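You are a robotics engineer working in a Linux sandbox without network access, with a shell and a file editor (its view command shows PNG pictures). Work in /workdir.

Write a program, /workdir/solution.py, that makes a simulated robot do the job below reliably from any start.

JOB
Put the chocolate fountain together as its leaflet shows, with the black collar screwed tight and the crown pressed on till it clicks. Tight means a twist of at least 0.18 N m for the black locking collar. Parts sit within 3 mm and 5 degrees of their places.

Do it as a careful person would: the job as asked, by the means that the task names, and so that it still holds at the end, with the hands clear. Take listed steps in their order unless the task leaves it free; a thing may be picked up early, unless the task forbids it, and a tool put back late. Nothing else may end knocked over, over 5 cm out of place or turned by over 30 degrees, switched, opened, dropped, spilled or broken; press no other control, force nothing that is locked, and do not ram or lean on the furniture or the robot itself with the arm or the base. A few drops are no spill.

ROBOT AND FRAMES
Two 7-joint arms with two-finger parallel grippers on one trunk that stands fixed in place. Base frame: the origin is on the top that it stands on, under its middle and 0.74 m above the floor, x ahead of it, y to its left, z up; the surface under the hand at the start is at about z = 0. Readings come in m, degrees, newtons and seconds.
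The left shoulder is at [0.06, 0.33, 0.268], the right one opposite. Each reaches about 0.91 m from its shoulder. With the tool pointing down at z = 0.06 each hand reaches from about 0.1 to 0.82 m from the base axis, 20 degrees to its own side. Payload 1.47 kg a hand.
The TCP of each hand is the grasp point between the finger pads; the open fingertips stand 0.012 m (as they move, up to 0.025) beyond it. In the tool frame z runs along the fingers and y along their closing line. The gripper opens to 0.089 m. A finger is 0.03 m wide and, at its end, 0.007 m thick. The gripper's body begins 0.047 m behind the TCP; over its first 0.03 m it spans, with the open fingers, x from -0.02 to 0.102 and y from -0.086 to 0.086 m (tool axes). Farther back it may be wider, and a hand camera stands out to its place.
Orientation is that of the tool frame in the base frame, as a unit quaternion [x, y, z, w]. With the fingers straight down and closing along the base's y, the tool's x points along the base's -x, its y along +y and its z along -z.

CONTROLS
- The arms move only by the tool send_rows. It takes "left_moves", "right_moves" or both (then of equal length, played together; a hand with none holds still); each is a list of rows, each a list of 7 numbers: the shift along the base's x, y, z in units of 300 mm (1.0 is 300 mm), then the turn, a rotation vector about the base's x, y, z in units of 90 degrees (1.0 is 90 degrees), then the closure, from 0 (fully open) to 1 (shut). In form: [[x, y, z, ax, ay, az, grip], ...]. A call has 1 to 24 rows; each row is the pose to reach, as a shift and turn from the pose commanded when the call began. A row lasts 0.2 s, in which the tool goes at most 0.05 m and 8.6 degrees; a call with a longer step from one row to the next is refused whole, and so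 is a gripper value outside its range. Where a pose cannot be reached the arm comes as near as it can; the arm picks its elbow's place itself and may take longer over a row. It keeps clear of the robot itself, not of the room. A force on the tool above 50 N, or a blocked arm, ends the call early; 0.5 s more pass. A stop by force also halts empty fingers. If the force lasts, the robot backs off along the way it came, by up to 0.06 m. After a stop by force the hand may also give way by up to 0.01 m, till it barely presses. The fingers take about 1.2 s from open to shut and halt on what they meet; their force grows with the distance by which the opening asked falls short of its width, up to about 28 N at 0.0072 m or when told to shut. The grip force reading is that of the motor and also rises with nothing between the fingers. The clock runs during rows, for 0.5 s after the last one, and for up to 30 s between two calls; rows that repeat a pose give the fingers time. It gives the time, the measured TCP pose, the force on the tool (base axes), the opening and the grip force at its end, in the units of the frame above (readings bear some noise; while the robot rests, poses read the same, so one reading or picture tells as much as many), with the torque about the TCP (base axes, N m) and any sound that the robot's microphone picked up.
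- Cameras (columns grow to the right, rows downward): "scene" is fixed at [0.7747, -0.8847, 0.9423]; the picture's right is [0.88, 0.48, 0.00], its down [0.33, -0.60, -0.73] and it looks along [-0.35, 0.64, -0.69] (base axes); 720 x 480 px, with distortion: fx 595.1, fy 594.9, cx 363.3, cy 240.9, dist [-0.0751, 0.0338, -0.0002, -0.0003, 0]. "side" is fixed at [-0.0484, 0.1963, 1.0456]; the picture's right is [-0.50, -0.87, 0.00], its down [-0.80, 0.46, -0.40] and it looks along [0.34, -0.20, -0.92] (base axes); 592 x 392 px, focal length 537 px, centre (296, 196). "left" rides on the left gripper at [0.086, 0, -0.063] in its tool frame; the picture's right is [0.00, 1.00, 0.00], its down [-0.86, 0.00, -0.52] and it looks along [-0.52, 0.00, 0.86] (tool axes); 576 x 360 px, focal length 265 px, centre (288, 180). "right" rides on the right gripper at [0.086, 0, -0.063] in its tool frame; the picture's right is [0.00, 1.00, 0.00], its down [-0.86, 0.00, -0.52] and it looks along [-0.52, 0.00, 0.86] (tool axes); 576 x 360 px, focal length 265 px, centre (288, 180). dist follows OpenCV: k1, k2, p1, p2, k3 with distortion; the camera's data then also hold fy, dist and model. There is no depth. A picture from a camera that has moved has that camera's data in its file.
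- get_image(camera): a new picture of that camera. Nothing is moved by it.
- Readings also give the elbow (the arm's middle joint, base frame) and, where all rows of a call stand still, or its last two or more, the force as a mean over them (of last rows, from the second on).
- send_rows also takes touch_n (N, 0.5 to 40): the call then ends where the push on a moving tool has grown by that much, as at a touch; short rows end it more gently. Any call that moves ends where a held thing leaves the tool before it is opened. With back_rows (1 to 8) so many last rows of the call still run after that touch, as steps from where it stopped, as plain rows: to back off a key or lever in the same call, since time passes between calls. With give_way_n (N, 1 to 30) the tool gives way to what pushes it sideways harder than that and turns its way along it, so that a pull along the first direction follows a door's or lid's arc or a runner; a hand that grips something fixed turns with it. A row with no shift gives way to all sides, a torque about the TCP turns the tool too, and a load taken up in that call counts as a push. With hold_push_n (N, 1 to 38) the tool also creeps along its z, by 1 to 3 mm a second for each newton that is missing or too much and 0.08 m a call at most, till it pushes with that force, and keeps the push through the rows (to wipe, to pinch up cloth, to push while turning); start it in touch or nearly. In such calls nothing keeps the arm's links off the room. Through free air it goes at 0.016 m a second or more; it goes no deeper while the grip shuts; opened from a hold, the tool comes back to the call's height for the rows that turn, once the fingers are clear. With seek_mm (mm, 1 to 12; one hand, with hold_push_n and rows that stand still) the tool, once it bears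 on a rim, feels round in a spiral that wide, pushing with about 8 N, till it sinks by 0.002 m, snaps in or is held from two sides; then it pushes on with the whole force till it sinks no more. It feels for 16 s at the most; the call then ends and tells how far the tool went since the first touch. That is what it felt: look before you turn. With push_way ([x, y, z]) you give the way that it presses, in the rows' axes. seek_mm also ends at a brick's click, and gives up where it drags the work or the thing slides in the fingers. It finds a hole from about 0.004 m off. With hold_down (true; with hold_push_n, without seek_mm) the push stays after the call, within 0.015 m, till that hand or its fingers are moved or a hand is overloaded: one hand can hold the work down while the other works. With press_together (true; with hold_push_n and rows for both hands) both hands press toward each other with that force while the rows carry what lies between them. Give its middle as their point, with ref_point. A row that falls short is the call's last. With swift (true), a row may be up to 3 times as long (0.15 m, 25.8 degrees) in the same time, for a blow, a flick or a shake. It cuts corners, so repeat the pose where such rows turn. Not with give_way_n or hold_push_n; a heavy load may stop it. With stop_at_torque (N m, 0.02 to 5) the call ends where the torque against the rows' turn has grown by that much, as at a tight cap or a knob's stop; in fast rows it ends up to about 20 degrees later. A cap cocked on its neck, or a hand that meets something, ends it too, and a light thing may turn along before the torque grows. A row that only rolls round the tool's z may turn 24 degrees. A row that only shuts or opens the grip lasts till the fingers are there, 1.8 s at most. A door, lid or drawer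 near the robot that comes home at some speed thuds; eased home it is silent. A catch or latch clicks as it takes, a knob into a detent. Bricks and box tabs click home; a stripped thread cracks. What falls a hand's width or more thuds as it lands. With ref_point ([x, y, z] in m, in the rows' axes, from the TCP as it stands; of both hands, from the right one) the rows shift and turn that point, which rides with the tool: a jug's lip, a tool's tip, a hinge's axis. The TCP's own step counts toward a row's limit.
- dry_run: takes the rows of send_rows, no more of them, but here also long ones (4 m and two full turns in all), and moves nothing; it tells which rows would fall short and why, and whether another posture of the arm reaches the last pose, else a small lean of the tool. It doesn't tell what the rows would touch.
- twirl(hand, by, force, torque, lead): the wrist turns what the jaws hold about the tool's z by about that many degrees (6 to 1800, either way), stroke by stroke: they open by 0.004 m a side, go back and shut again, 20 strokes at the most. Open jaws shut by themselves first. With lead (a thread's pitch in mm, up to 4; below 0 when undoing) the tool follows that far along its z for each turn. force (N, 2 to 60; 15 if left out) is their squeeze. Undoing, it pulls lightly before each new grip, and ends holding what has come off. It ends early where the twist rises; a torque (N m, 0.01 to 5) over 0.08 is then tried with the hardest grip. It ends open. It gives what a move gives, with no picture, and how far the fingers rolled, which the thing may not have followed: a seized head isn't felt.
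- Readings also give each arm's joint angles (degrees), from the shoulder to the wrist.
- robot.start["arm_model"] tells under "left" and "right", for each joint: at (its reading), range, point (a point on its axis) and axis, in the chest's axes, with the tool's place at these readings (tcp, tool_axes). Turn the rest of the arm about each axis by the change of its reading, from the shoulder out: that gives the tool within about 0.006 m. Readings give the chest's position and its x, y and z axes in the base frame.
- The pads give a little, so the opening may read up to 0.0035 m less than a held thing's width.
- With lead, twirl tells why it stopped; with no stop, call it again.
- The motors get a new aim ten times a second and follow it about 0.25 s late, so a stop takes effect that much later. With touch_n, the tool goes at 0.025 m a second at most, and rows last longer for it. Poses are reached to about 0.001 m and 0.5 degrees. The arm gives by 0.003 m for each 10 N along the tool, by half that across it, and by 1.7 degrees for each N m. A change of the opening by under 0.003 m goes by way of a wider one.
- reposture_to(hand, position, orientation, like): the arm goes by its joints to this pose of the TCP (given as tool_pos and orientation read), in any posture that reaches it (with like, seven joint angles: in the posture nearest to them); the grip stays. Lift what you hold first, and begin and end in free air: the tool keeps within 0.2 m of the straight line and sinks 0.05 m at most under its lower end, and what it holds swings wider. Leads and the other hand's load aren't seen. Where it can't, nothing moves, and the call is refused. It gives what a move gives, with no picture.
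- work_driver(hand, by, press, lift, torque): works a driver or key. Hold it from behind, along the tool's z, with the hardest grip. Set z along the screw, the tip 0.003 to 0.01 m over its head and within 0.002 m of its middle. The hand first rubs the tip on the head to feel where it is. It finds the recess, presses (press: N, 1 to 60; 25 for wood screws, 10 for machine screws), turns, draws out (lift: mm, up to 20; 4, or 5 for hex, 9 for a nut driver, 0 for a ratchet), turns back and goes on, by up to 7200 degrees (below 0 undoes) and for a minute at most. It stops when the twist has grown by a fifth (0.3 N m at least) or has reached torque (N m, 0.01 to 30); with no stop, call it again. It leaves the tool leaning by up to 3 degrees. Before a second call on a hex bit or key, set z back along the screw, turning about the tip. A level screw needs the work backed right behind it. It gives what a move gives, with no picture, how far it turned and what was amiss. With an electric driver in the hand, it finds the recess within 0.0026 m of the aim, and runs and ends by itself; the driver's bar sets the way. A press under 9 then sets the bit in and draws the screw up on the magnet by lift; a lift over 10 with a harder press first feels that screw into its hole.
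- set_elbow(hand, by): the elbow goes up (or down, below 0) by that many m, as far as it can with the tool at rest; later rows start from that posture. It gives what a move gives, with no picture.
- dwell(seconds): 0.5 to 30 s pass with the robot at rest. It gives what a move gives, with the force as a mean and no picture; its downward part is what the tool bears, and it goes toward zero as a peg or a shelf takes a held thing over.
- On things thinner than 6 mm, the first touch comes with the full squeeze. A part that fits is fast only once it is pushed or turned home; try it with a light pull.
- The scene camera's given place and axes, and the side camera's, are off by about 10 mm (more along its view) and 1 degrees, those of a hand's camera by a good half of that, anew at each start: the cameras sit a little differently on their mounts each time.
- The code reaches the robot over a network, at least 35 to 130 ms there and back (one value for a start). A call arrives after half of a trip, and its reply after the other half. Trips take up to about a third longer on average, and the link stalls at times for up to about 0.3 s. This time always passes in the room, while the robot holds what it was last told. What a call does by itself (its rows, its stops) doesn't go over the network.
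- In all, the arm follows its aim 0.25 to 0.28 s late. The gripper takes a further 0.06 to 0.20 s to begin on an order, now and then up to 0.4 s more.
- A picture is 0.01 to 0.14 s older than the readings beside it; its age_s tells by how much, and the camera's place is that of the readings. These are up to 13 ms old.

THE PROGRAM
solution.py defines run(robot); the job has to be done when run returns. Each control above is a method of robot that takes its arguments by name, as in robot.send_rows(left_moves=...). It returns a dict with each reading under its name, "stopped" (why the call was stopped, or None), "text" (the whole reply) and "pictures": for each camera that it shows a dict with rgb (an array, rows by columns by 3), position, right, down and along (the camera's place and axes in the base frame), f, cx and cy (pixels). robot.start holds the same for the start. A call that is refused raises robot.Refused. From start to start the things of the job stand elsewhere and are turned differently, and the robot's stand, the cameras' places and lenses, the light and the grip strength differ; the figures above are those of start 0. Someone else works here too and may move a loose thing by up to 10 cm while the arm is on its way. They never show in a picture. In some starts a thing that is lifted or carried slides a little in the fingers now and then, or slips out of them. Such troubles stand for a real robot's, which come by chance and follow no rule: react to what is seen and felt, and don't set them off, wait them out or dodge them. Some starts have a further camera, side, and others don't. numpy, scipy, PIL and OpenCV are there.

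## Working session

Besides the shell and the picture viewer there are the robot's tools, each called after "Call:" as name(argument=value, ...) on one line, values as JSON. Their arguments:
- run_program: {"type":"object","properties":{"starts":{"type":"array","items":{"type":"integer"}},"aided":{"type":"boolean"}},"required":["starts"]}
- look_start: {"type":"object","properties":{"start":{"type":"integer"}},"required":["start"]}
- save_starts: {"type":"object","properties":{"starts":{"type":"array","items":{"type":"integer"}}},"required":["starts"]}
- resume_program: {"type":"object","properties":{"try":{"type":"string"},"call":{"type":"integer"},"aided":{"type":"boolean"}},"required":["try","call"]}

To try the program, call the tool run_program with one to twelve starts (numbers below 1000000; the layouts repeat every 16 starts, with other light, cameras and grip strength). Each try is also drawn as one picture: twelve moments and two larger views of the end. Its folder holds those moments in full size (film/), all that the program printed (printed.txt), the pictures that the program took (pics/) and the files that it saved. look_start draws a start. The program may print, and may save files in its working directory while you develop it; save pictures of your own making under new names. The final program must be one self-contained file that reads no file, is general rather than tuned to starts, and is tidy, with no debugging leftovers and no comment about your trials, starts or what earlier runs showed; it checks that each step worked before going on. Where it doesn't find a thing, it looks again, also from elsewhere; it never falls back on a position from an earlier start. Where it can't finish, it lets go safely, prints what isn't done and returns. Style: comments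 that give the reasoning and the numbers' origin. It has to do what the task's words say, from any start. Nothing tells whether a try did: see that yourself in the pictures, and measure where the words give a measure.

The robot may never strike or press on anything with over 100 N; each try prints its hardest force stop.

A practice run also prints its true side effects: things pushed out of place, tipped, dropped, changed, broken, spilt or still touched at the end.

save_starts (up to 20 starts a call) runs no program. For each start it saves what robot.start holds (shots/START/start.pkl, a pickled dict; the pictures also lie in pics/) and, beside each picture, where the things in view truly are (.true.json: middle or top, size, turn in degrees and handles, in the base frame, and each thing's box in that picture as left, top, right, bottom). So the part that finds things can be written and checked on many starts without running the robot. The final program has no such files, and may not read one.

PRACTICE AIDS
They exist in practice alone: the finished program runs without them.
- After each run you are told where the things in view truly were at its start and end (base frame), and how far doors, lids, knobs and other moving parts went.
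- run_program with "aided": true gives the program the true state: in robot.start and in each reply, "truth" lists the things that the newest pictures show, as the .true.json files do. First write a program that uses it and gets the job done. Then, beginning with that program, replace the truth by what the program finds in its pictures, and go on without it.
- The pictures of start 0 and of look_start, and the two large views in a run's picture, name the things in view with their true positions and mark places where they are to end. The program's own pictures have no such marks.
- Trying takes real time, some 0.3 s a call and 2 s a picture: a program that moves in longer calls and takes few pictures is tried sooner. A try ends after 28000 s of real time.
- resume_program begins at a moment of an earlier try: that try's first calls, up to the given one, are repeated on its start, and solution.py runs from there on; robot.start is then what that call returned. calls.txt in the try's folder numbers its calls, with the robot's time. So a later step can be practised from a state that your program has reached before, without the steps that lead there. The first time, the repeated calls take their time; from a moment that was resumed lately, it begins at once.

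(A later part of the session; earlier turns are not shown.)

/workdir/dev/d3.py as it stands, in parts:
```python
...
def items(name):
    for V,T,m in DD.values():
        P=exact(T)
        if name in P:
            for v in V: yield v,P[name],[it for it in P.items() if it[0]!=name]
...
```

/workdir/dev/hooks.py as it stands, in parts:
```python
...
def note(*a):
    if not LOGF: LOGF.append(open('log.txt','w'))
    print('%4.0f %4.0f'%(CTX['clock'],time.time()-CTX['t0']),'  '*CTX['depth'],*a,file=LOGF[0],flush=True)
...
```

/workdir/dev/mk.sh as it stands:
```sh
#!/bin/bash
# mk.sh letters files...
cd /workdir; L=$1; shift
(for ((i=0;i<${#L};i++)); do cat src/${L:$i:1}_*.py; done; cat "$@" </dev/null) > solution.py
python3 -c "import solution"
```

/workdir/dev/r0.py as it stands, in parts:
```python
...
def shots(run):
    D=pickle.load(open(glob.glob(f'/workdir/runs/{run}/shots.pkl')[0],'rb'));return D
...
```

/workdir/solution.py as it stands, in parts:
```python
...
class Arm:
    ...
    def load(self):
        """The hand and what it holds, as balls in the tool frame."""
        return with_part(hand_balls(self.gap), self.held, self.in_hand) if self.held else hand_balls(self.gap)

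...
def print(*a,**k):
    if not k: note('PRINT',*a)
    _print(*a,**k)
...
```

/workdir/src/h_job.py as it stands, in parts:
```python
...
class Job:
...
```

Call:
run_program(starts=[60,62,64,66,69,73,75,83,86,87,89,91], aided=true)

```text
start 60: the program ran to its end; ended at 414 s after 176 calls; force stops 0; side effects: none; picture: runs/039_start60/film.png
truly, at the start (base frame, m): red sealing ring middle [0.27, 0.127, 0.019], turned -90.0 degrees; steel chocolate basin middle [0.43, 0.202, 0.026], turned -90.0 degrees; cream auger middle [0.275, -0.108, 0.073], turned -90.0 degrees; stepped steel tower middle [0.078, -0.073, 0.021], turned 83.0 degrees; large steel tier middle [0.45, -0.173, 0.025], turned -90.0 degrees; medium steel tier middle [0.445, -0.326, 0.024], turned -90.0 degrees; small steel tier middle [0.197, -0.281, 0.021], turned 66.0 degrees; black locking collar middle [0.166, -0.017, 0.008], turned -95.0 degrees; brown crown cup middle [0.219, 0.238, 0.021], turned -22.0 degrees; chocolate fountain base middle [0.38, 0.002, 0.069], turned -90.0 degrees; teal fountain board middle [0.375, 0.002, 0.011], turned -90.0 degrees; chocolate fountain leaflet middle [0.645, 0.029, 0.133], turned -90.0 degrees
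truly, at the end (base frame, m): red sealing ring middle [0.384, 0.002, 0.087], turned -105.0 degrees; steel chocolate basin middle [0.385, 0.003, 0.106], turned -90.0 degrees; cream auger middle [0.275, -0.108, 0.073], turned -90.0 degrees; stepped steel tower middle [0.078, -0.073, 0.021], turned 83.0 degrees; large steel tier middle [0.45, -0.173, 0.025], turned -90.0 degrees; medium steel tier middle [0.445, -0.326, 0.024], turned -90.0 degrees; small steel tier middle [0.197, -0.281, 0.021], turned 66.0 degrees; black locking collar middle [0.385, 0.002, 0.1], turned -121.0 degrees; brown crown cup middle [0.219, 0.238, 0.021], turned -22.0 degrees
TWIST [18, 21, 35, 43, 47] -> 0.35 grip 20.9 {'collar': -117.0, 'basin': -90.0, 'base': -90.0} {'collar': -123.0, 'basin': -91.0, 'base': -90.0}
UNDO [40, 27, 27, 9, 16, 16, 17, 15] {'collar': -124.0, 'basin': -91.0, 'base': -90.0} {'collar': -121.0, 'basin': -90.0, 'base': -90.0} 
Not done, as the experiment ends here: collar, auger, tower, large tier, medium tier, small tier, crown.

start 62: the program ran to its end; ended at 348 s after 161 calls; force stops 0; side effects: none; picture: runs/039_start62/film.png
truly, at the start (base frame, m): red sealing ring middle [0.22, 0.177, 0.019], turned -90.0 degrees; steel chocolate basin middle [0.38, 0.252, 0.026], turned -90.0 degrees; cream auger middle [0.225, -0.058, 0.073], turned -90.0 degrees; stepped steel tower middle [0.033, -0.141, 0.021], turned 94.0 degrees; large steel tier middle [0.4, -0.123, 0.025], turned -90.0 degrees; medium steel tier middle [0.395, -0.276, 0.024], turned -90.0 degrees; small steel tier middle [0.185, -0.287, 0.023], turned -62.0 degrees; black locking collar middle [0.109, 0.066, 0.008], turned -151.0 degrees; brown crown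 cup middle [0.151, 0.254, 0.019], turned 83.0 degrees; chocolate fountain base middle [0.33, 0.052, 0.069], turned -90.0 degrees; teal fountain board middle [0.325, 0.052, 0.011], turned -90.0 degrees; chocolate fountain leaflet middle [0.599, 0.047, 0.133], turned -90.0 degrees
truly, at the end (base frame, m): red sealing ring middle [0.336, 0.051, 0.087], turned -120.0 degrees; steel chocolate basin middle [0.335, 0.052, 0.106], turned -119.0 degrees; cream auger middle [0.225, -0.058, 0.073], turned -90.0 degrees; stepped steel tower middle [0.033, -0.141, 0.021], turned 94.0 degrees; large steel tier middle [0.4, -0.123, 0.025], turned -90.0 degrees; medium steel tier middle [0.395, -0.276, 0.024], turned -90.0 degrees; small steel tier middle [0.185, -0.287, 0.023], turned -62.0 degrees; black locking collar middle [0.335, 0.052, 0.1], turned 153.0 degrees; brown crown cup middle [0.151, 0.254, 0.018], turned 83.0 degrees
TWIST [36, 42, 50] -> 0.36 grip 27.8 {'collar': 154.0, 'basin': -119.0, 'base': -89.0} {'collar': 152.0, 'basin': -119.0, 'base': -89.0}
UNDO [16, 26, 19, 18, 13, 6, -6, 12] {'collar': 152.0, 'basin': -119.0, 'base': -89.0} {'collar': 153.0, 'basin': -119.0, 'base': -89.0} 
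Not done, as the experiment ends here: collar, auger, tower, large tier, medium tier, small tier, crown.

start 64: the program ran to its end; ended at 367 s after 160 calls; force stops 0; side effects: none; picture: runs/039_start64/film.png
truly, at the start (base frame, m): red sealing ring middle [0.27, 0.127, 0.019], turned -90.0 degrees; steel chocolate basin middle [0.43, 0.202, 0.026], turned -90.0 degrees; cream auger middle [0.275, -0.108, 0.073], turned -90.0 degrees; stepped steel tower middle [0.075, -0.118, 0.021], turned 91.0 degrees; large steel tier middle [0.45, -0.173, 0.025], turned -90.0 degrees; medium steel tier middle [0.445, -0.326, 0.024], turned -90.0 degrees; small steel tier middle [0.3, -0.313, 0.023], turned -90.0 degrees; black locking collar middle [0.195, 0.092, 0.012], turned 161.0 degrees; brown crown cup middle [0.231, 0.368, 0.021], turned -109.0 degrees; chocolate fountain base middle [0.38, 0.002, 0.069], turned -90.0 degrees; teal fountain board middle [0.375, 0.002, 0.011], turned -90.0 degrees; chocolate fountain leaflet middle [0.644, 0.002, 0.133], turned -90.0 degrees
truly, at the end (base frame, m): red sealing ring middle [0.384, 0.002, 0.087], turned -123.0 degrees; steel chocolate basin middle [0.386, 0.002, 0.106], turned -80.0 degrees; cream auger middle [0.275, -0.108, 0.073], turned -90.0 degrees; stepped steel tower middle [0.075, -0.118, 0.021], turned 91.0 degrees; large steel tier middle [0.45, -0.173, 0.025], turned -90.0 degrees; medium steel tier middle [0.445, -0.326, 0.024], turned -90.0 degrees; small steel tier middle [0.3, -0.313, 0.023], turned -90.0 degrees; black locking collar middle [0.385, 0.002, 0.1], turned -15.0 degrees; brown crown cup middle [0.231, 0.368, 0.021], turned -109.0 degrees
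TWIST [28, 29, 38, 38, 44] -> 0.38 grip 27.9 {'collar': -10.0, 'basin': -80.0, 'base': -94.0} {'collar': -17.0, 'basin': -81.0, 'base': -94.0}
UNDO [27, 31, 20, 19, 13, 31, 34, 42] {'collar': -18.0, 'basin': -81.0, 'base': -94.0} {'collar': -15.0, 'basin': -80.0, 'base': -94.0} 
Not done, as the experiment ends here: collar, auger, tower, large tier, medium tier, small tier, crown.

start 66: the program ran to its end; ended at 421 s after 183 calls; force stops 0; side effects: none; picture: runs/039_start66/film.png
truly, at the start (base frame, m): red sealing ring middle [0.22, 0.127, 0.019], turned -90.0 degrees; steel chocolate basin middle [0.38, 0.202, 0.026], turned -90.0 degrees; cream auger middle [0.225, -0.108, 0.073], turned -90.0 degrees; stepped steel tower middle [0.123, 0.012, 0.075], turned 82.0 degrees; large steel tier middle [0.4, -0.173, 0.025], turned -90.0 degrees; medium steel tier middle [0.154, -0.197, 0.023], turned 173.0 degrees; small steel tier middle [0.182, -0.356, 0.023], turned 70.0 degrees; black locking collar middle [0.163, 0.369, 0.017], turned -173.0 degrees; brown crown cup middle [0.045, 0.174, 0.012], turned 41.0 degrees; chocolate fountain base middle [0.33, 0.002, 0.069], turned -90.0 degrees; chocolate fountain leaflet middle [0.594, 0.002, 0.133], turned -90.0 degrees; teal fountain board middle [0.325, 0.002, 0.011], turned -90.0 degrees
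truly, at the end (base frame, m): red sealing ring middle [0.335, 0.003, 0.087], turned -135.0 degrees; steel chocolate basin middle [0.335, 0.003, 0.107], turned -119.0 degrees; cream auger middle [0.225, -0.108, 0.073], turned -90.0 degrees; stepped steel tower middle [0.123, 0.012, 0.075], turned 82.0 degrees; large steel tier middle [0.4, -0.173, 0.025], turned -90.0 degrees; medium steel tier middle [0.153, -0.197, 0.023], turned 173.0 degrees; small steel tier middle [0.182, -0.356, 0.023], turned 70.0 degrees; black locking collar middle [0.335, 0.002, 0.1], turned 150.0 degrees; brown crown cup middle [0.045, 0.174, 0.012], turned 41.0 degrees
TWIST [27, 35, 14, 33, 27, 25, 20] -> 0.27 grip 27.8 {'collar': 138.0, 'basin': -120.0, 'base': -90.0} {'collar': 134.0, 'basin': -121.0, 'base': -90.0}
UNDO [24, 19, 18, 11, 7, 8, 4, 5] {'collar': 134.0, 'basin': -121.0, 'base': -90.0} {'collar': 150.0, 'basin': -119.0, 'base': -90.0} 
Not done, as the experiment ends here: collar, auger, tower, large tier, medium tier, small tier, crown.

start 69: the program ran to its end; ended at 348 s after 159 calls; force stops 0; side effects: none; picture: runs/039_start69/film.png
truly, at the start (base frame, m): red sealing ring middle [0.27, 0.127, 0.019], turned -90.0 degrees; steel chocolate basin middle [0.43, 0.202, 0.026], turned -90.0 degrees; cream auger middle [0.275, -0.108, 0.073], turned -90.0 degrees; stepped steel tower middle [0.09, -0.206, 0.022], turned -90.0 degrees; large steel tier middle [0.45, -0.173, 0.025], turned -90.0 degrees; medium steel tier middle [0.445, -0.326, 0.024], turned -90.0 degrees; small steel tier middle [0.217, -0.331, 0.023], turned -30.0 degrees; black locking collar middle [0.156, 0.125, 0.008], turned -138.0 degrees; brown crown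 cup middle [0.217, 0.326, 0.021], turned 29.0 degrees; chocolate fountain base middle [0.38, 0.002, 0.069], turned -90.0 degrees; teal fountain board middle [0.375, 0.002, 0.011], turned -90.0 degrees; chocolate fountain leaflet middle [0.644, 0.002, 0.133], turned -90.0 degrees
truly, at the end (base frame, m): red sealing ring middle [0.385, 0.003, 0.087], turned -120.0 degrees; steel chocolate basin middle [0.385, 0.003, 0.107], turned -90.0 degrees; cream auger middle [0.275, -0.108, 0.073], turned -90.0 degrees; stepped steel tower middle [0.09, -0.206, 0.022], turned -90.0 degrees; large steel tier middle [0.45, -0.173, 0.025], turned -90.0 degrees; medium steel tier middle [0.445, -0.326, 0.024], turned -90.0 degrees; small steel tier middle [0.217, -0.331, 0.023], turned -30.0 degrees; black locking collar middle [0.385, 0.002, 0.1], turned -164.0 degrees; brown crown cup middle [0.217, 0.326, 0.021], turned 29.0 degrees
TWIST [24, 25, 31, 37, 46] -> 0.31 grip 27.8 {'collar': -172.0, 'basin': -90.0, 'base': -90.0} {'collar': -179.0, 'basin': -91.0, 'base': -90.0}
UNDO [24, 21, 19, 14, 11, 5, 7, 5] {'collar': -180.0, 'basin': -91.0, 'base': -90.0} {'collar': -164.0, 'basin': -90.0, 'base': -90.0} 
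Not done, as the experiment ends here: collar, auger, tower, large tier, medium tier, small tier, crown.

start 73: the program ran to its end; ended at 344 s after 152 calls; force stops 0; side effects: none; picture: runs/039_start73/film.png
truly, at the start (base frame, m): red sealing ring middle [0.27, 0.127, 0.019], turned -90.0 degrees; steel chocolate basin middle [0.43, 0.202, 0.026], turned -90.0 degrees; cream auger middle [0.275, -0.108, 0.073], turned -90.0 degrees; stepped steel tower middle [0.109, -0.118, 0.022], turned -102.0 degrees; large steel tier middle [0.45, -0.173, 0.025], turned -90.0 degrees; medium steel tier middle [0.445, -0.326, 0.024], turned -90.0 degrees; small steel tier middle [0.189, -0.071, 0.02], turned -69.0 degrees; black locking collar middle [0.184, 0.144, 0.008], turned -130.0 degrees; brown crown cup middle [0.213, 0.299, 0.021], turned 124.0 degrees; chocolate fountain base middle [0.38, 0.002, 0.069], turned -90.0 degrees; teal fountain board middle [0.375, 0.002, 0.011], turned -90.0 degrees; chocolate fountain leaflet middle [0.644, 0.002, 0.133], turned -90.0 degrees
truly, at the end (base frame, m): red sealing ring middle [0.385, 0.003, 0.087], turned -120.0 degrees; steel chocolate basin middle [0.386, 0.003, 0.106], turned -105.0 degrees; cream auger middle [0.275, -0.108, 0.073], turned -90.0 degrees; stepped steel tower middle [0.109, -0.118, 0.022], turned -102.0 degrees; large steel tier middle [0.45, -0.173, 0.025], turned -90.0 degrees; medium steel tier middle [0.445, -0.326, 0.024], turned -90.0 degrees; small steel tier middle [0.189, -0.071, 0.02], turned -69.0 degrees; black locking collar middle [0.385, 0.002, 0.1], turned -157.0 degrees; brown crown cup middle [0.213, 0.299, 0.021], turned 124.0 degrees
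TWIST [28, 40, 51, 51] -> 0.4 grip 28.0 {'collar': -157.0, 'basin': -105.0, 'base': -90.0} {'collar': -159.0, 'basin': -106.0, 'base': -90.0}
UNDO [23, 17, 9, 8, 7, 6, 16, 7] {'collar': -159.0, 'basin': -106.0, 'base': -90.0} {'collar': -157.0, 'basin': -105.0, 'base': -90.0} 
Not done, as the experiment ends here: collar, auger, tower, large tier, medium tier, small tier, crown.

start 75: the program ran to its end; ended at 415 s after 198 calls; force stops 0; side effects: none; picture: runs/039_start75/film.png
truly, at the start (base frame, m): red sealing ring middle [0.27, 0.077, 0.019], turned -90.0 degrees; steel chocolate basin middle [0.43, 0.152, 0.026], turned -90.0 degrees; cream auger middle [0.275, -0.158, 0.073], turned -90.0 degrees; stepped steel tower middle [0.252, -0.38, 0.084], turned -126.0 degrees; large steel tier middle [0.45, -0.223, 0.025], turned -90.0 degrees; medium steel tier middle [0.445, -0.376, 0.024], turned -90.0 degrees; small steel tier middle [0.181, -0.057, 0.019], turned 171.0 degrees; black locking collar middle [0.123, 0.106, 0.008], turned -63.0 degrees; brown crown cup middle [0.196, 0.253, 0.017], turned 3.0 degrees; chocolate fountain base middle [0.38, -0.048, 0.069], turned -90.0 degrees; teal fountain board middle [0.375, -0.048, 0.011], turned -90.0 degrees; chocolate fountain leaflet middle [0.644, -0.048, 0.133], turned -90.0 degrees
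truly, at the end (base frame, m): red sealing ring middle [0.384, -0.047, 0.087], turned -46.0 degrees; steel chocolate basin middle [0.385, -0.047, 0.106], turned -91.0 degrees; cream auger middle [0.275, -0.158, 0.073], turned -90.0 degrees; stepped steel tower middle [0.252, -0.38, 0.084], turned -126.0 degrees; large steel tier middle [0.45, -0.223, 0.025], turned -90.0 degrees; medium steel tier middle [0.445, -0.376, 0.024], turned -90.0 degrees; small steel tier middle [0.18, -0.057, 0.019], turned 171.0 degrees; black locking collar middle [0.385, -0.048, 0.1], turned -120.0 degrees; brown crown cup middle [0.196, 0.253, 0.017], turned 3.0 degrees
While fitting the ring: the part slipped out of the fingers.
TWIST [30, 29, 47, 45] -> 0.3 grip 27.8 {'collar': -134.0, 'basin': -92.0, 'base': -91.0} {'collar': -136.0, 'basin': -92.0, 'base': -91.0}
UNDO [28, 19, 14, 13, 11, 11, 5, 7] {'collar': -136.0, 'basin': -92.0, 'base': -91.0} {'collar': -121.0, 'basin': -91.0, 'base': -91.0} 
Not done, as the experiment ends here: collar, auger, tower, large tier, medium tier, small tier, crown.

start 83: the program ran to its end; ended at 369 s after 163 calls; force stops 0; side effects: none; picture: runs/039_start83/film.png
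truly, at the start (base frame, m): red sealing ring middle [0.27, 0.127, 0.019], turned -90.0 degrees; steel chocolate basin middle [0.43, 0.202, 0.026], turned -90.0 degrees; cream auger middle [0.275, -0.108, 0.073], turned -90.0 degrees; stepped steel tower middle [0.212, -0.014, 0.084], turned 2.0 degrees; large steel tier middle [0.45, -0.173, 0.025], turned -90.0 degrees; medium steel tier middle [0.445, -0.326, 0.024], turned -90.0 degrees; small steel tier middle [0.195, -0.189, 0.021], turned -91.0 degrees; black locking collar middle [0.125, 0.075, 0.008], turned -129.0 degrees; brown crown cup middle [0.203, 0.355, 0.019], turned 119.0 degrees; chocolate fountain base middle [0.38, 0.002, 0.069], turned -90.0 degrees; teal fountain board middle [0.375, 0.002, 0.011], turned -90.0 degrees; chocolate fountain leaflet middle [0.644, 0.002, 0.133], turned -90.0 degrees
truly, at the end (base frame, m): steel chocolate basin middle [0.385, 0.003, 0.106], turned -91.0 degrees; cream auger middle [0.275, -0.108, 0.073], turned -90.0 degrees; stepped steel tower middle [0.212, -0.014, 0.084], turned 2.0 degrees; large steel tier middle [0.45, -0.173, 0.025], turned -90.0 degrees; medium steel tier middle [0.445, -0.326, 0.024], turned -90.0 degrees; small steel tier middle [0.195, -0.189, 0.02], turned -90.0 degrees; black locking collar middle [0.384, 0.003, 0.1], turned 135.0 degrees; brown crown cup middle [0.202, 0.355, 0.019], turned 119.0 degrees
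TWIST [28, 44, 43, 39] -> 0.39 grip 22.2 {'collar': 131.0, 'basin': -93.0, 'base': -90.0} {'collar': 129.0, 'basin': -94.0, 'base': -90.0}
UNDO [16, 4, 0, 25, 33, 25, 12, 23] {'collar': 128.0, 'basin': -94.0, 'base': -90.0} {'collar': 135.0, 'basin': -91.0, 'base': -88.0} 
Not done, as the experiment ends here: collar, auger, tower, large tier, medium tier, small tier, crown.

start 86: the program ran to its end; ended at 361 s after 164 calls; force stops 0; side effects: none; picture: runs/039_start86/film.png
truly, at the start (base frame, m): red sealing ring middle [0.27, 0.177, 0.019], turned -90.0 degrees; steel chocolate basin middle [0.43, 0.252, 0.026], turned -90.0 degrees; cream auger middle [0.275, -0.058, 0.073], turned -90.0 degrees; stepped steel tower middle [0.106, -0.118, 0.022], turned -105.0 degrees; large steel tier middle [0.45, -0.123, 0.025], turned -90.0 degrees; medium steel tier middle [0.445, -0.276, 0.024], turned -90.0 degrees; small steel tier middle [0.197, -0.18, 0.021], turned -164.0 degrees; black locking collar middle [0.169, 0.104, 0.008], turned -47.0 degrees; brown crown cup middle [0.229, 0.401, 0.021], turned -145.0 degrees; chocolate fountain base middle [0.38, 0.052, 0.069], turned -90.0 degrees; teal fountain board middle [0.375, 0.052, 0.011], turned -90.0 degrees; chocolate fountain leaflet middle [0.644, 0.052, 0.133], turned -90.0 degrees
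truly, at the end (base frame, m): red sealing ring middle [0.385, 0.052, 0.087], turned -105.0 degrees; steel chocolate basin middle [0.384, 0.053, 0.106], turned -89.0 degrees; cream auger middle [0.275, -0.058, 0.073], turned -90.0 degrees; stepped steel tower middle [0.106, -0.118, 0.022], turned -105.0 degrees; large steel tier middle [0.45, -0.123, 0.025], turned -90.0 degrees; medium steel tier middle [0.445, -0.276, 0.024], turned -90.0 degrees; small steel tier middle [0.197, -0.18, 0.021], turned -163.0 degrees; black locking collar middle [0.384, 0.052, 0.1], turned 1.0 degrees; brown crown cup middle [0.229, 0.401, 0.021], turned -145.0 degrees
TWIST [25, 21, 37, 33, 35] -> 0.33 grip 27.8 {'collar': -7.0, 'basin': -90.0, 'base': -90.0} {'collar': -14.0, 'basin': -91.0, 'base': -90.0}
UNDO [12, 6, 22, 9, 13, 12, 8, 9] {'collar': -14.0, 'basin': -92.0, 'base': -90.0} {'collar': 1.0, 'basin': -89.0, 'base': -89.0} 
Not done, as the experiment ends here: collar, auger, tower, large tier, medium tier, small tier, crown.

start 87: the program ran to its end; ended at 388 s after 174 calls; force stops 0; side effects: none; picture: runs/039_start87/film.png
truly, at the start (base frame, m): red sealing ring middle [0.27, 0.127, 0.019], turned -90.0 degrees; steel chocolate basin middle [0.43, 0.202, 0.026], turned -90.0 degrees; cream auger middle [0.275, -0.108, 0.073], turned -90.0 degrees; stepped steel tower middle [0.064, -0.172, 0.021], turned 97.0 degrees; large steel tier middle [0.45, -0.173, 0.025], turned -90.0 degrees; medium steel tier middle [0.445, -0.326, 0.024], turned -90.0 degrees; small steel tier middle [0.2, -0.281, 0.021], turned -26.0 degrees; black locking collar middle [0.179, 0.179, 0.008], turned -8.0 degrees; brown crown cup middle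 [0.224, 0.333, 0.021], turned -114.0 degrees; chocolate fountain base middle [0.38, 0.002, 0.069], turned -90.0 degrees; chocolate fountain leaflet middle [0.645, 0.016, 0.133], turned -90.0 degrees; teal fountain board middle [0.375, 0.002, 0.011], turned -90.0 degrees
truly, at the end (base frame, m): red sealing ring middle [0.385, 0.003, 0.087], turned -121.0 degrees; steel chocolate basin middle [0.384, 0.002, 0.106], turned -91.0 degrees; cream auger middle [0.275, -0.108, 0.073], turned -90.0 degrees; stepped steel tower middle [0.064, -0.172, 0.021], turned 97.0 degrees; large steel tier middle [0.45, -0.173, 0.025], turned -90.0 degrees; medium steel tier middle [0.445, -0.326, 0.024], turned -90.0 degrees; small steel tier middle [0.2, -0.281, 0.021], turned -26.0 degrees; black locking collar middle [0.385, 0.002, 0.1], turned -15.0 degrees; brown crown cup middle [0.224, 0.333, 0.021], turned -114.0 degrees
While fitting the collar: the collar is not where it was.
TWIST [34, 23, 32, 44] -> 0.32 grip 28.2 {'collar': -18.0, 'basin': -92.0, 'base': -92.0} {'collar': -23.0, 'basin': -93.0, 'base': -92.0}
UNDO [1, -12, 27, 33, 31, 23, 23, 16] {'collar': -23.0, 'basin': -93.0, 'base': -92.0} {'collar': -16.0, 'basin': -92.0, 'base': -92.0} 
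Not done, as the experiment ends here: collar, auger, tower, large tier, medium tier, small tier, crown.

start 89: the program ran to its end; ended at 393 s after 184 calls; force stops 0; side effects: none; picture: runs/039_start89/film.png
truly, at the start (base frame, m): red sealing ring middle [0.27, 0.127, 0.019], turned -90.0 degrees; steel chocolate basin middle [0.43, 0.202, 0.026], turned -90.0 degrees; cream auger middle [0.275, -0.108, 0.073], turned -90.0 degrees; stepped steel tower middle [0.109, -0.118, 0.022], turned -102.0 degrees; large steel tier middle [0.45, -0.173, 0.025], turned -90.0 degrees; medium steel tier middle [0.445, -0.326, 0.024], turned -90.0 degrees; small steel tier middle [0.189, -0.071, 0.02], turned -69.0 degrees; black locking collar middle [0.184, 0.144, 0.008], turned -130.0 degrees; brown crown cup middle [0.213, 0.299, 0.021], turned 124.0 degrees; chocolate fountain base middle [0.38, 0.002, 0.069], turned -90.0 degrees; teal fountain board middle [0.375, 0.002, 0.011], turned -90.0 degrees; chocolate fountain leaflet middle [0.644, 0.002, 0.133], turned -90.0 degrees
truly, at the end (base frame, m): red sealing ring middle [0.386, 0.002, 0.087], turned -120.0 degrees; steel chocolate basin middle [0.385, 0.002, 0.106], turned -104.0 degrees; cream auger middle [0.275, -0.108, 0.073], turned -90.0 degrees; stepped steel tower middle [0.109, -0.118, 0.022], turned -102.0 degrees; large steel tier middle [0.45, -0.173, 0.025], turned -90.0 degrees; medium steel tier middle [0.445, -0.326, 0.024], turned -90.0 degrees; small steel tier middle [0.188, -0.071, 0.02], turned -69.0 degrees; black locking collar middle [0.385, 0.002, 0.1], turned -155.0 degrees; brown crown cup middle [0.213, 0.299, 0.021], turned 124.0 degrees
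While fitting the basin: the basin is not where it was.
TWIST [33, 41, 26, 26, 18, 23, 21] -> 0.26 grip 26.2 {'collar': -155.0, 'basin': -104.0, 'base': -90.0} {'collar': -157.0, 'basin': -105.0, 'base': -90.0}
UNDO [31, 24, 26, 17, 16, 25, 6, 14] {'collar': -157.0, 'basin': -105.0, 'base': -90.0} {'collar': -155.0, 'basin': -104.0, 'base': -90.0} 
Not done, as the experiment ends here: collar, auger, tower, large tier, medium tier, small tier, crown.

start 91: the program ran to its end; ended at 389 s after 173 calls; force stops 0; side effects: none; picture: runs/039_start91/film.png
truly, at the start (base frame, m): red sealing ring middle [0.27, 0.077, 0.019], turned -90.0 degrees; steel chocolate basin middle [0.43, 0.152, 0.026], turned -90.0 degrees; cream auger middle [0.275, -0.158, 0.073], turned -90.0 degrees; stepped steel tower middle [0.252, -0.38, 0.084], turned -126.0 degrees; large steel tier middle [0.45, -0.223, 0.025], turned -90.0 degrees; medium steel tier middle [0.445, -0.376, 0.024], turned -90.0 degrees; small steel tier middle [0.181, -0.057, 0.019], turned 171.0 degrees; black locking collar middle [0.123, 0.106, 0.008], turned -63.0 degrees; brown crown cup middle [0.196, 0.253, 0.017], turned 3.0 degrees; chocolate fountain base middle [0.38, -0.048, 0.069], turned -90.0 degrees; teal fountain board middle [0.375, -0.048, 0.011], turned -90.0 degrees; chocolate fountain leaflet middle [0.644, -0.048, 0.133], turned -90.0 degrees
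truly, at the end (base frame, m): red sealing ring middle [0.384, -0.047, 0.087], turned -104.0 degrees; steel chocolate basin middle [0.384, -0.047, 0.106], turned -89.0 degrees; cream auger middle [0.275, -0.158, 0.073], turned -90.0 degrees; stepped steel tower middle [0.252, -0.38, 0.084], turned -126.0 degrees; large steel tier middle [0.45, -0.223, 0.025], turned -90.0 degrees; medium steel tier middle [0.445, -0.376, 0.024], turned -90.0 degrees; small steel tier middle [0.18, -0.057, 0.019], turned 171.0 degrees; black locking collar middle [0.385, -0.047, 0.1], turned -91.0 degrees; brown crown cup middle [0.195, 0.253, 0.017], turned 3.0 degrees
TWIST [15, 28, 25, 29, 43, 41, 36] -> 0.36 grip 27.2 {'collar': -98.0, 'basin': -90.0, 'base': -90.0} {'collar': -106.0, 'basin': -92.0, 'base': -90.0}
UNDO [34, 22, 7, 23, 12, 4, 10, 6] {'collar': -106.0, 'basin': -92.0, 'base': -90.0} {'collar': -91.0, 'basin': -89.0, 'base': -89.0} 
Not done, as the experiment ends here: collar, auger, tower, large tier, medium tier, small tier, crown.
```

```bash
cd /workdir; cp dev/final_0450.py solution.py; python3 - <<'E'
import glob,pickle,numpy as np
Z=dict(ring=.087,basin=.106,collar=.1,auger=.173,tower=.168,crown=.243,**{'large tier':.138,'medium tier':.177,'small tier':.212})
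W={n:[] for n in Z}
for d in sorted(sum([glob.glob('runs/%s_start*'%r) for r in('028','030','034')],[])):
    if 'put together' not in open(d+'/printed.txt').read(): continue
    T=pickle.load(open(d+'/shots.pkl','rb'))[-1]['truth'];b=T['base'];y=np.radians(b['yaw']+90)
    c=np.array(b['centre'][:2])+.005*np.array([np.cos(y),np.sin(y)])
    for n in Z:
        t=T[n]
        if np.hypot(*(t['centre'][:2]-c))<.02: W[n].append((1000*np.hypot(*(t['centre'][:2]-c)),1000*abs(t['centre'][2]-Z[n]),min(t['tilt'],180-t['tilt'])))
for n,w in W.items(): print(n,len(w),'max side %.1f mm, height %.1f mm, tilt %.1f'%tuple(np.max(w,0)),'mean side %.1f'%np.mean(w,0)[0])
E
```

```text
ring 35 max side 1.5 mm, height 0.0 mm, tilt 0.0 mean side 0.8
basin 35 max side 1.6 mm, height 0.0 mm, tilt 0.0 mean side 0.9
collar 35 max side 0.8 mm, height 0.0 mm, tilt 0.0 mean side 0.1
auger 35 max side 1.2 mm, height 0.0 mm, tilt 0.0 mean side 0.7
tower 35 max side 2.1 mm, height 0.0 mm, tilt 0.0 mean side 1.0
crown 35 max side 2.1 mm, height 0.0 mm, tilt 0.0 mean side 1.0
large tier 35 max side 2.4 mm, height 0.0 mm, tilt 0.0 mean side 1.1
medium tier 35 max side 2.4 mm, height 0.0 mm, tilt 0.0 mean side 1.0
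small tier 35 max side 2.3 mm, height 0.0 mm, tilt 0.0 mean side 1.0
```

```bash
cd /workdir; cat >> dev/hooks.py <<'E'
_twist0=Job.twist
def _tw0(arm):
    t=_twist0(arm);note('twist %.2f'%t);return t
Job.twist=staticmethod(_tw0)
E
dev/mk.sh abcdefgh dev/hooks.py
```

```text
(no output)
```

Call:
run_program(starts=[103,104,105,106,107,108,109,110,111,112,113,114], aided=true)

```text
start 103: the program ran to its end; ended at 716 s after 299 calls; force stops 0; side effects: none; picture: runs/040_start103/film.png
truly, at the start (base frame, m): red sealing ring middle [0.27, 0.127, 0.019], turned -90.0 degrees; steel chocolate basin middle [0.43, 0.202, 0.026], turned -90.0 degrees; cream auger middle [0.275, -0.108, 0.073], turned -90.0 degrees; stepped steel tower middle [0.064, -0.172, 0.021], turned 97.0 degrees; large steel tier middle [0.45, -0.173, 0.025], turned -90.0 degrees; medium steel tier middle [0.445, -0.326, 0.024], turned -90.0 degrees; small steel tier middle [0.2, -0.281, 0.021], turned -26.0 degrees; black locking collar middle [0.179, 0.179, 0.008], turned -8.0 degrees; brown crown cup middle [0.224, 0.333, 0.021], turned -114.0 degrees; chocolate fountain base middle [0.38, 0.002, 0.069], turned -90.0 degrees; teal fountain board middle [0.375, 0.002, 0.011], turned -90.0 degrees; chocolate fountain leaflet middle [0.645, 0.016, 0.133], turned -90.0 degrees
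truly, at the end (base frame, m): red sealing ring middle [0.386, 0.003, 0.087], turned -123.0 degrees; steel chocolate basin middle [0.386, 0.003, 0.106], turned -107.0 degrees; cream auger middle [0.386, 0.002, 0.173], turned -58.0 degrees; stepped steel tower middle [0.386, 0.002, 0.168], turned -34.0 degrees; large steel tier middle [0.386, 0.002, 0.138], turned -75.0 degrees; medium steel tier middle [0.386, 0.002, 0.177], turned -75.0 degrees; small steel tier middle [0.386, 0.002, 0.212], turned -39.0 degrees; black locking collar middle [0.385, 0.002, 0.1], turned -100.0 degrees; brown crown cup middle [0.386, 0.002, 0.243], turned -69.0 degrees
The fountain is put together: the collar is tight and the crown has clicked.

start 104: the program ran to its end; ended at 628 s after 286 calls; force stops 0; side effects: none; picture: runs/040_start104/film.png
truly, at the start (base frame, m): red sealing ring middle [0.27, 0.177, 0.019], turned -90.0 degrees; steel chocolate basin middle [0.43, 0.252, 0.026], turned -90.0 degrees; cream auger middle [0.275, -0.058, 0.073], turned -90.0 degrees; stepped steel tower middle [0.071, -0.163, 0.022], turned -94.0 degrees; large steel tier middle [0.45, -0.123, 0.025], turned -90.0 degrees; medium steel tier middle [0.445, -0.276, 0.024], turned -90.0 degrees; small steel tier middle [0.218, -0.307, 0.023], turned 55.0 degrees; black locking collar middle [0.2, 0.393, 0.013], turned -168.0 degrees; brown crown cup middle [0.2, 0.293, 0.018], turned -90.0 degrees; chocolate fountain base middle [0.38, 0.052, 0.069], turned -90.0 degrees; chocolate fountain leaflet middle [0.644, 0.052, 0.133], turned -90.0 degrees; teal fountain board middle [0.375, 0.052, 0.011], turned -90.0 degrees
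truly, at the end (base frame, m): red sealing ring middle [0.384, 0.052, 0.087], turned -122.0 degrees; steel chocolate basin middle [0.385, 0.052, 0.106], turned -95.0 degrees; cream auger middle [0.384, 0.052, 0.173], turned -75.0 degrees; stepped steel tower middle [0.383, 0.052, 0.168], turned 108.0 degrees; large steel tier middle [0.384, 0.052, 0.138], turned -90.0 degrees; medium steel tier middle [0.383, 0.052, 0.177], turned -90.0 degrees; small steel tier middle [0.383, 0.052, 0.212], turned -5.0 degrees; black locking collar middle [0.385, 0.052, 0.1], turned -151.0 degrees; brown crown cup middle [0.383, 0.052, 0.243], turned 1.0 degrees
The fountain is put together: the collar is tight and the crown has clicked.

start 105: the program ran to its end; ended at 774 s after 347 calls; force stops 0; side effects: none; picture: runs/040_start105/film.png
truly, at the start (base frame, m): red sealing ring middle [0.27, 0.127, 0.019], turned -90.0 degrees; steel chocolate basin middle [0.43, 0.202, 0.026], turned -90.0 degrees; cream auger middle [0.275, -0.108, 0.073], turned -90.0 degrees; stepped steel tower middle [0.109, -0.118, 0.022], turned -102.0 degrees; large steel tier middle [0.45, -0.173, 0.025], turned -90.0 degrees; medium steel tier middle [0.445, -0.326, 0.024], turned -90.0 degrees; small steel tier middle [0.189, -0.071, 0.02], turned -69.0 degrees; black locking collar middle [0.184, 0.144, 0.008], turned -130.0 degrees; brown crown cup middle [0.213, 0.299, 0.021], turned 124.0 degrees; chocolate fountain base middle [0.38, 0.002, 0.069], turned -90.0 degrees; teal fountain board middle [0.375, 0.002, 0.011], turned -90.0 degrees; chocolate fountain leaflet middle [0.644, 0.002, 0.133], turned -90.0 degrees
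truly, at the end (base frame, m): red sealing ring middle [0.385, 0.003, 0.087], turned -51.0 degrees; steel chocolate basin middle [0.386, 0.003, 0.106], turned -106.0 degrees; cream auger middle [0.386, 0.002, 0.173], turned -77.0 degrees; stepped steel tower middle [0.386, 0.001, 0.168], turned 13.0 degrees; large steel tier middle [0.386, 0.001, 0.138], turned -71.0 degrees; medium steel tier middle [0.386, 0.001, 0.177], turned -75.0 degrees; small steel tier middle [0.386, 0.001, 0.212], turned -9.0 degrees; black locking collar middle [0.385, 0.002, 0.1], turned -175.0 degrees; brown crown cup middle [0.386, 0.001, 0.243], turned 154.0 degrees
While fitting the ring: the part slipped out of the fingers.
While fitting the ring: the ring lies otherwise than it seemed.
While fitting the collar: the fingers met something at the collar.
While fitting the collar: the fingers met something at the collar.
The fountain is put together: the collar is tight and the crown has clicked.

start 106: the program ran to its end; ended at 602 s after 266 calls; force stops 0; side effects: none; picture: runs/040_start106/film.png
truly, at the start (base frame, m): red sealing ring middle [0.27, 0.127, 0.019], turned -90.0 degrees; steel chocolate basin middle [0.43, 0.202, 0.026], turned -90.0 degrees; cream auger middle [0.275, -0.108, 0.073], turned -90.0 degrees; stepped steel tower middle [0.233, -0.217, 0.084], turned -115.0 degrees; large steel tier middle [0.45, -0.173, 0.025], turned -90.0 degrees; medium steel tier middle [0.445, -0.326, 0.024], turned -90.0 degrees; small steel tier middle [0.215, -0.36, 0.023], turned -134.0 degrees; black locking collar middle [0.143, 0.046, 0.008], turned 5.0 degrees; brown crown cup middle [0.234, 0.352, 0.021], turned -148.0 degrees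; chocolate fountain base middle [0.38, 0.002, 0.069], turned -90.0 degrees; teal fountain board middle [0.375, 0.002, 0.011], turned -90.0 degrees; chocolate fountain leaflet middle [0.644, 0.002, 0.133], turned -90.0 degrees
truly, at the end (base frame, m): red sealing ring middle [0.386, 0.003, 0.087], turned -136.0 degrees; steel chocolate basin middle [0.385, 0.003, 0.106], turned -92.0 degrees; cream auger middle [0.385, 0.002, 0.173], turned -45.0 degrees; stepped steel tower middle [0.384, 0.003, 0.168], turned -161.0 degrees; large steel tier middle [0.384, 0.003, 0.138], turned -75.0 degrees; medium steel tier middle [0.384, 0.003, 0.177], turned -74.0 degrees; small steel tier middle [0.384, 0.002, 0.212], turned -169.0 degrees; black locking collar middle [0.385, 0.002, 0.1], turned 7.0 degrees; brown crown cup middle [0.384, 0.003, 0.243], turned -104.0 degrees
The fountain is put together: the collar is tight and the crown has clicked.

start 107: the program ran to its end; ended at 632 s after 280 calls; force stops 0; side effects: none; picture: runs/040_start107/film.png
truly, at the start (base frame, m): red sealing ring middle [0.27, 0.077, 0.019], turned -90.0 degrees; steel chocolate basin middle [0.43, 0.152, 0.026], turned -90.0 degrees; cream auger middle [0.275, -0.158, 0.073], turned -90.0 degrees; stepped steel tower middle [0.252, -0.38, 0.084], turned -126.0 degrees; large steel tier middle [0.45, -0.223, 0.025], turned -90.0 degrees; medium steel tier middle [0.445, -0.376, 0.024], turned -90.0 degrees; small steel tier middle [0.181, -0.057, 0.019], turned 171.0 degrees; black locking collar middle [0.123, 0.106, 0.008], turned -63.0 degrees; brown crown cup middle [0.196, 0.253, 0.017], turned 3.0 degrees; chocolate fountain base middle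 [0.38, -0.048, 0.069], turned -90.0 degrees; teal fountain board middle [0.375, -0.048, 0.011], turned -90.0 degrees; chocolate fountain leaflet middle [0.644, -0.048, 0.133], turned -90.0 degrees
truly, at the end (base frame, m): red sealing ring middle [0.385, -0.048, 0.087], turned -121.0 degrees; steel chocolate basin middle [0.385, -0.047, 0.106], turned -92.0 degrees; cream auger middle [0.385, -0.047, 0.173], turned -60.0 degrees; stepped steel tower middle [0.385, -0.047, 0.168], turned -37.0 degrees; large steel tier middle [0.385, -0.047, 0.138], turned -75.0 degrees; medium steel tier middle [0.385, -0.047, 0.177], turned -75.0 degrees; small steel tier middle [0.385, -0.047, 0.212], turned -159.0 degrees; black locking collar middle [0.385, -0.048, 0.1], turned -75.0 degrees; brown crown cup middle [0.385, -0.047, 0.243], turned 34.0 degrees
The fountain is put together: the collar is tight and the crown has clicked.

start 108: the program ran to its end; ended at 714 s after 305 calls; force stops 0; side effects: none; picture: runs/040_start108/film.png
truly, at the start (base frame, m): red sealing ring middle [0.27, 0.127, 0.019], turned -90.0 degrees; steel chocolate basin middle [0.43, 0.202, 0.026], turned -90.0 degrees; cream auger middle [0.275, -0.108, 0.073], turned -90.0 degrees; stepped steel tower middle [0.078, -0.073, 0.021], turned 83.0 degrees; large steel tier middle [0.45, -0.173, 0.025], turned -90.0 degrees; medium steel tier middle [0.445, -0.326, 0.024], turned -90.0 degrees; small steel tier middle [0.197, -0.281, 0.021], turned 66.0 degrees; black locking collar middle [0.166, -0.017, 0.008], turned -95.0 degrees; brown crown cup middle [0.219, 0.238, 0.021], turned -22.0 degrees; chocolate fountain base middle [0.38, 0.002, 0.069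], turned -90.0 degrees; teal fountain board middle [0.375, 0.002, 0.011], turned -90.0 degrees; chocolate fountain leaflet middle [0.645, 0.029, 0.133], turned -90.0 degrees
truly, at the end (base frame, m): red sealing ring middle [0.384, 0.002, 0.087], turned -107.0 degrees; steel chocolate basin middle [0.385, 0.003, 0.106], turned -77.0 degrees; cream auger middle [0.385, 0.002, 0.173], turned -150.0 degrees; stepped steel tower middle [0.386, 0.002, 0.168], turned 71.0 degrees; large steel tier middle [0.386, 0.003, 0.138], turned -61.0 degrees; medium steel tier middle [0.386, 0.002, 0.177], turned -75.0 degrees; small steel tier middle [0.386, 0.002, 0.212], turned 81.0 degrees; black locking collar middle [0.385, 0.002, 0.1], turned -140.0 degrees; brown crown cup middle [0.386, 0.002, 0.243], turned -66.0 degrees
The fountain is put together: the collar is tight and the crown has clicked.

start 109: the program ran to its end; ended at 643 s after 281 calls; force stops 0; side effects: none; picture: runs/040_start109/film.png
truly, at the start (base frame, m): red sealing ring middle [0.27, 0.127, 0.019], turned -90.0 degrees; steel chocolate basin middle [0.43, 0.202, 0.026], turned -90.0 degrees; cream auger middle [0.275, -0.108, 0.073], turned -90.0 degrees; stepped steel tower middle [0.066, -0.183, 0.022], turned 96.0 degrees; large steel tier middle [0.45, -0.173, 0.025], turned -90.0 degrees; medium steel tier middle [0.445, -0.326, 0.024], turned -90.0 degrees; small steel tier middle [0.234, -0.319, 0.023], turned 167.0 degrees; black locking collar middle [0.245, 0.23, 0.017], turned -49.0 degrees; brown crown cup middle [0.239, 0.369, 0.021], turned 2.0 degrees; chocolate fountain base middle [0.38, 0.002, 0.069], turned -90.0 degrees; teal fountain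 board middle [0.375, 0.002, 0.011], turned -90.0 degrees; chocolate fountain leaflet middle [0.644, 0.002, 0.133], turned -90.0 degrees
truly, at the end (base frame, m): red sealing ring middle [0.385, 0.002, 0.087], turned -121.0 degrees; steel chocolate basin middle [0.386, 0.002, 0.106], turned -91.0 degrees; cream auger middle [0.385, 0.003, 0.173], turned -74.0 degrees; stepped steel tower middle [0.385, 0.002, 0.168], turned -97.0 degrees; large steel tier middle [0.385, 0.002, 0.138], turned -60.0 degrees; medium steel tier middle [0.385, 0.002, 0.177], turned -90.0 degrees; small steel tier middle [0.385, 0.002, 0.212], turned 76.0 degrees; black locking collar middle [0.385, 0.002, 0.1], turned -89.0 degrees; brown crown cup middle [0.385, 0.002, 0.243], turned 62.0 degrees
The fountain is put together: the collar is tight and the crown has clicked.

start 110: the program ran to its end; ended at 706 s after 317 calls; force stops 0; side effects: none; picture: runs/040_start110/film.png
truly, at the start (base frame, m): red sealing ring middle [0.22, 0.177, 0.019], turned -90.0 degrees; steel chocolate basin middle [0.38, 0.252, 0.026], turned -90.0 degrees; cream auger middle [0.225, -0.058, 0.073], turned -90.0 degrees; stepped steel tower middle [0.033, -0.141, 0.021], turned 94.0 degrees; large steel tier middle [0.4, -0.123, 0.025], turned -90.0 degrees; medium steel tier middle [0.395, -0.276, 0.024], turned -90.0 degrees; small steel tier middle [0.185, -0.287, 0.023], turned -62.0 degrees; black locking collar middle [0.109, 0.066, 0.008], turned -151.0 degrees; brown crown cup middle [0.151, 0.254, 0.019], turned 83.0 degrees; chocolate fountain base middle [0.33, 0.052, 0.069], turned -90.0 degrees; teal fountain board middle [0.325, 0.052, 0.011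], turned -90.0 degrees; chocolate fountain leaflet middle [0.599, 0.047, 0.133], turned -90.0 degrees
truly, at the end (base frame, m): red sealing ring middle [0.336, 0.051, 0.087], turned -122.0 degrees; steel chocolate basin middle [0.335, 0.051, 0.106], turned -61.0 degrees; cream auger middle [0.336, 0.052, 0.173], turned -75.0 degrees; stepped steel tower middle [0.335, 0.052, 0.168], turned -71.0 degrees; large steel tier middle [0.335, 0.052, 0.138], turned -74.0 degrees; medium steel tier middle [0.335, 0.052, 0.177], turned -60.0 degrees; small steel tier middle [0.335, 0.052, 0.212], turned -77.0 degrees; black locking collar middle [0.335, 0.051, 0.1], turned 150.0 degrees; brown crown cup middle [0.335, 0.052, 0.243], turned -3.0 degrees
While fitting the basin: the basin is not where it was.
The fountain is put together: the collar is tight and the crown has clicked.

start 111: the program ran to its end; ended at 627 s after 280 calls; force stops 0; side effects: none; picture: runs/040_start111/film.png
truly, at the start (base frame, m): red sealing ring middle [0.27, 0.077, 0.019], turned -90.0 degrees; steel chocolate basin middle [0.43, 0.152, 0.026], turned -90.0 degrees; cream auger middle [0.275, -0.158, 0.073], turned -90.0 degrees; stepped steel tower middle [0.221, -0.245, 0.084], turned -20.0 degrees; large steel tier middle [0.45, -0.223, 0.025], turned -90.0 degrees; medium steel tier middle [0.445, -0.376, 0.024], turned -90.0 degrees; small steel tier middle [0.238, -0.375, 0.023], turned -175.0 degrees; black locking collar middle [0.155, -0.133, 0.008], turned -34.0 degrees; brown crown cup middle [0.172, 0.056, 0.012], turned -83.0 degrees; chocolate fountain leaflet middle [0.644, -0.048, 0.133], turned -90.0 degrees; chocolate fountain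 base middle [0.38, -0.048, 0.069], turned -90.0 degrees; teal fountain board middle [0.375, -0.048, 0.011], turned -90.0 degrees
truly, at the end (base frame, m): red sealing ring middle [0.385, -0.048, 0.087], turned -121.0 degrees; steel chocolate basin middle [0.384, -0.049, 0.106], turned -107.0 degrees; cream auger middle [0.385, -0.049, 0.173], turned -60.0 degrees; stepped steel tower middle [0.385, -0.049, 0.168], turned -65.0 degrees; large steel tier middle [0.385, -0.049, 0.138], turned -75.0 degrees; medium steel tier middle [0.385, -0.049, 0.177], turned -59.0 degrees; small steel tier middle [0.385, -0.049, 0.212], turned 141.0 degrees; black locking collar middle [0.385, -0.048, 0.1], turned 46.0 degrees; brown crown cup middle [0.385, -0.049, 0.243], turned -114.0 degrees
The fountain is put together: the collar is tight and the crown has clicked.

start 112: the program ran to its end; ended at 860 s after 385 calls; force stops 0; side effects: none; picture: runs/040_start112/film.png
truly, at the start (base frame, m): red sealing ring middle [0.27, 0.127, 0.019], turned -90.0 degrees; steel chocolate basin middle [0.43, 0.202, 0.026], turned -90.0 degrees; cream auger middle [0.275, -0.108, 0.073], turned -90.0 degrees; stepped steel tower middle [0.075, -0.118, 0.021], turned 91.0 degrees; large steel tier middle [0.45, -0.173, 0.025], turned -90.0 degrees; medium steel tier middle [0.445, -0.326, 0.024], turned -90.0 degrees; small steel tier middle [0.3, -0.313, 0.023], turned -90.0 degrees; black locking collar middle [0.195, 0.092, 0.012], turned 161.0 degrees; brown crown cup middle [0.231, 0.368, 0.021], turned -109.0 degrees; chocolate fountain base middle [0.38, 0.002, 0.069], turned -90.0 degrees; teal fountain board middle [0.375, 0.002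, 0.011], turned -90.0 degrees; chocolate fountain leaflet middle [0.644, 0.002, 0.133], turned -90.0 degrees
truly, at the end (base frame, m): red sealing ring middle [0.385, 0.001, 0.087], turned -136.0 degrees; steel chocolate basin middle [0.384, 0.002, 0.106], turned -108.0 degrees; cream auger middle [0.386, 0.002, 0.173], turned -60.0 degrees; stepped steel tower middle [0.386, 0.001, 0.168], turned -176.0 degrees; large steel tier middle [0.386, 0.001, 0.138], turned -63.0 degrees; medium steel tier middle [0.386, 0.001, 0.177], turned -74.0 degrees; small steel tier middle [0.386, 0.001, 0.212], turned -23.0 degrees; black locking collar middle [0.385, 0.002, 0.1], turned 92.0 degrees; brown crown cup middle [0.386, 0.001, 0.243], turned -49.0 degrees
While fitting the ring: the part slipped out of the fingers.
While fitting the ring: the fingers closed to 0 mm on the ring.
While fitting the basin: the part slipped out of the fingers.
While fitting the small tier: the part slipped out of the fingers.
The fountain is put together: the collar is tight and the crown has clicked.

start 113: the program ran to its end; ended at 752 s after 319 calls; force stops 0; side effects: none; picture: runs/040_start113/film.png
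truly, at the start (base frame, m): red sealing ring middle [0.22, 0.177, 0.019], turned -90.0 degrees; steel chocolate basin middle [0.38, 0.252, 0.026], turned -90.0 degrees; cream auger middle [0.225, -0.058, 0.073], turned -90.0 degrees; stepped steel tower middle [0.026, -0.071, 0.021], turned -94.0 degrees; large steel tier middle [0.4, -0.123, 0.025], turned -90.0 degrees; medium steel tier middle [0.395, -0.276, 0.024], turned -90.0 degrees; small steel tier middle [0.15, -0.178, 0.021], turned 94.0 degrees; black locking collar middle [0.041, 0.209, 0.008], turned 65.0 degrees; brown crown cup middle [0.187, 0.067, 0.021], turned 78.0 degrees; chocolate fountain leaflet middle [0.594, 0.052, 0.133], turned -90.0 degrees; chocolate fountain base middle [0.33, 0.052, 0.069], turned -90.0 degrees; teal fountain board middle [0.325, 0.052, 0.011], turned -90.0 degrees
truly, at the end (base frame, m): red sealing ring middle [0.335, 0.051, 0.087], turned -122.0 degrees; steel chocolate basin middle [0.335, 0.053, 0.106], turned -108.0 degrees; cream auger middle [0.336, 0.052, 0.173], turned -86.0 degrees; stepped steel tower middle [0.336, 0.053, 0.168], turned -119.0 degrees; large steel tier middle [0.336, 0.053, 0.138], turned -92.0 degrees; medium steel tier middle [0.336, 0.052, 0.177], turned -87.0 degrees; small steel tier middle [0.336, 0.053, 0.212], turned 114.0 degrees; black locking collar middle [0.335, 0.052, 0.1], turned 32.0 degrees; brown crown cup middle [0.336, 0.053, 0.243], turned 108.0 degrees
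The fountain is put together: the collar is tight and the crown has clicked.

start 114: the program ran to its end; ended at 751 s after 330 calls; force stops 0; side effects: none; picture: runs/040_start114/film.png
truly, at the start (base frame, m): red sealing ring middle [0.22, 0.127, 0.019], turned -90.0 degrees; steel chocolate basin middle [0.38, 0.202, 0.026], turned -90.0 degrees; cream auger middle [0.225, -0.108, 0.073], turned -90.0 degrees; stepped steel tower middle [0.123, 0.012, 0.075], turned 82.0 degrees; large steel tier middle [0.4, -0.173, 0.025], turned -90.0 degrees; medium steel tier middle [0.154, -0.197, 0.023], turned 173.0 degrees; small steel tier middle [0.182, -0.356, 0.023], turned 70.0 degrees; black locking collar middle [0.163, 0.369, 0.017], turned -173.0 degrees; brown crown cup middle [0.045, 0.174, 0.012], turned 41.0 degrees; chocolate fountain base middle [0.33, 0.002, 0.069], turned -90.0 degrees; teal fountain board middle [0.325, 0.002, 0.011], turned -90.0 degrees; chocolate fountain leaflet middle [0.594, 0.002, 0.133], turned -90.0 degrees
truly, at the end (base frame, m): red sealing ring middle [0.335, 0.001, 0.087], turned -120.0 degrees; steel chocolate basin middle [0.336, 0.003, 0.106], turned -106.0 degrees; cream auger middle [0.335, 0.002, 0.173], turned -75.0 degrees; stepped steel tower middle [0.334, 0.002, 0.168], turned 127.0 degrees; large steel tier middle [0.334, 0.002, 0.138], turned -76.0 degrees; medium steel tier middle [0.335, 0.002, 0.177], turned 179.0 degrees; small steel tier middle [0.335, 0.002, 0.212], turned 56.0 degrees; black locking collar middle [0.335, 0.002, 0.1], turned 105.0 degrees; brown crown cup middle [0.334, 0.002, 0.243], turned 0.0 degrees
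While fitting the collar: the part slipped out of the fingers.
The fountain is put together: the collar is tight and the crown has clicked.
```

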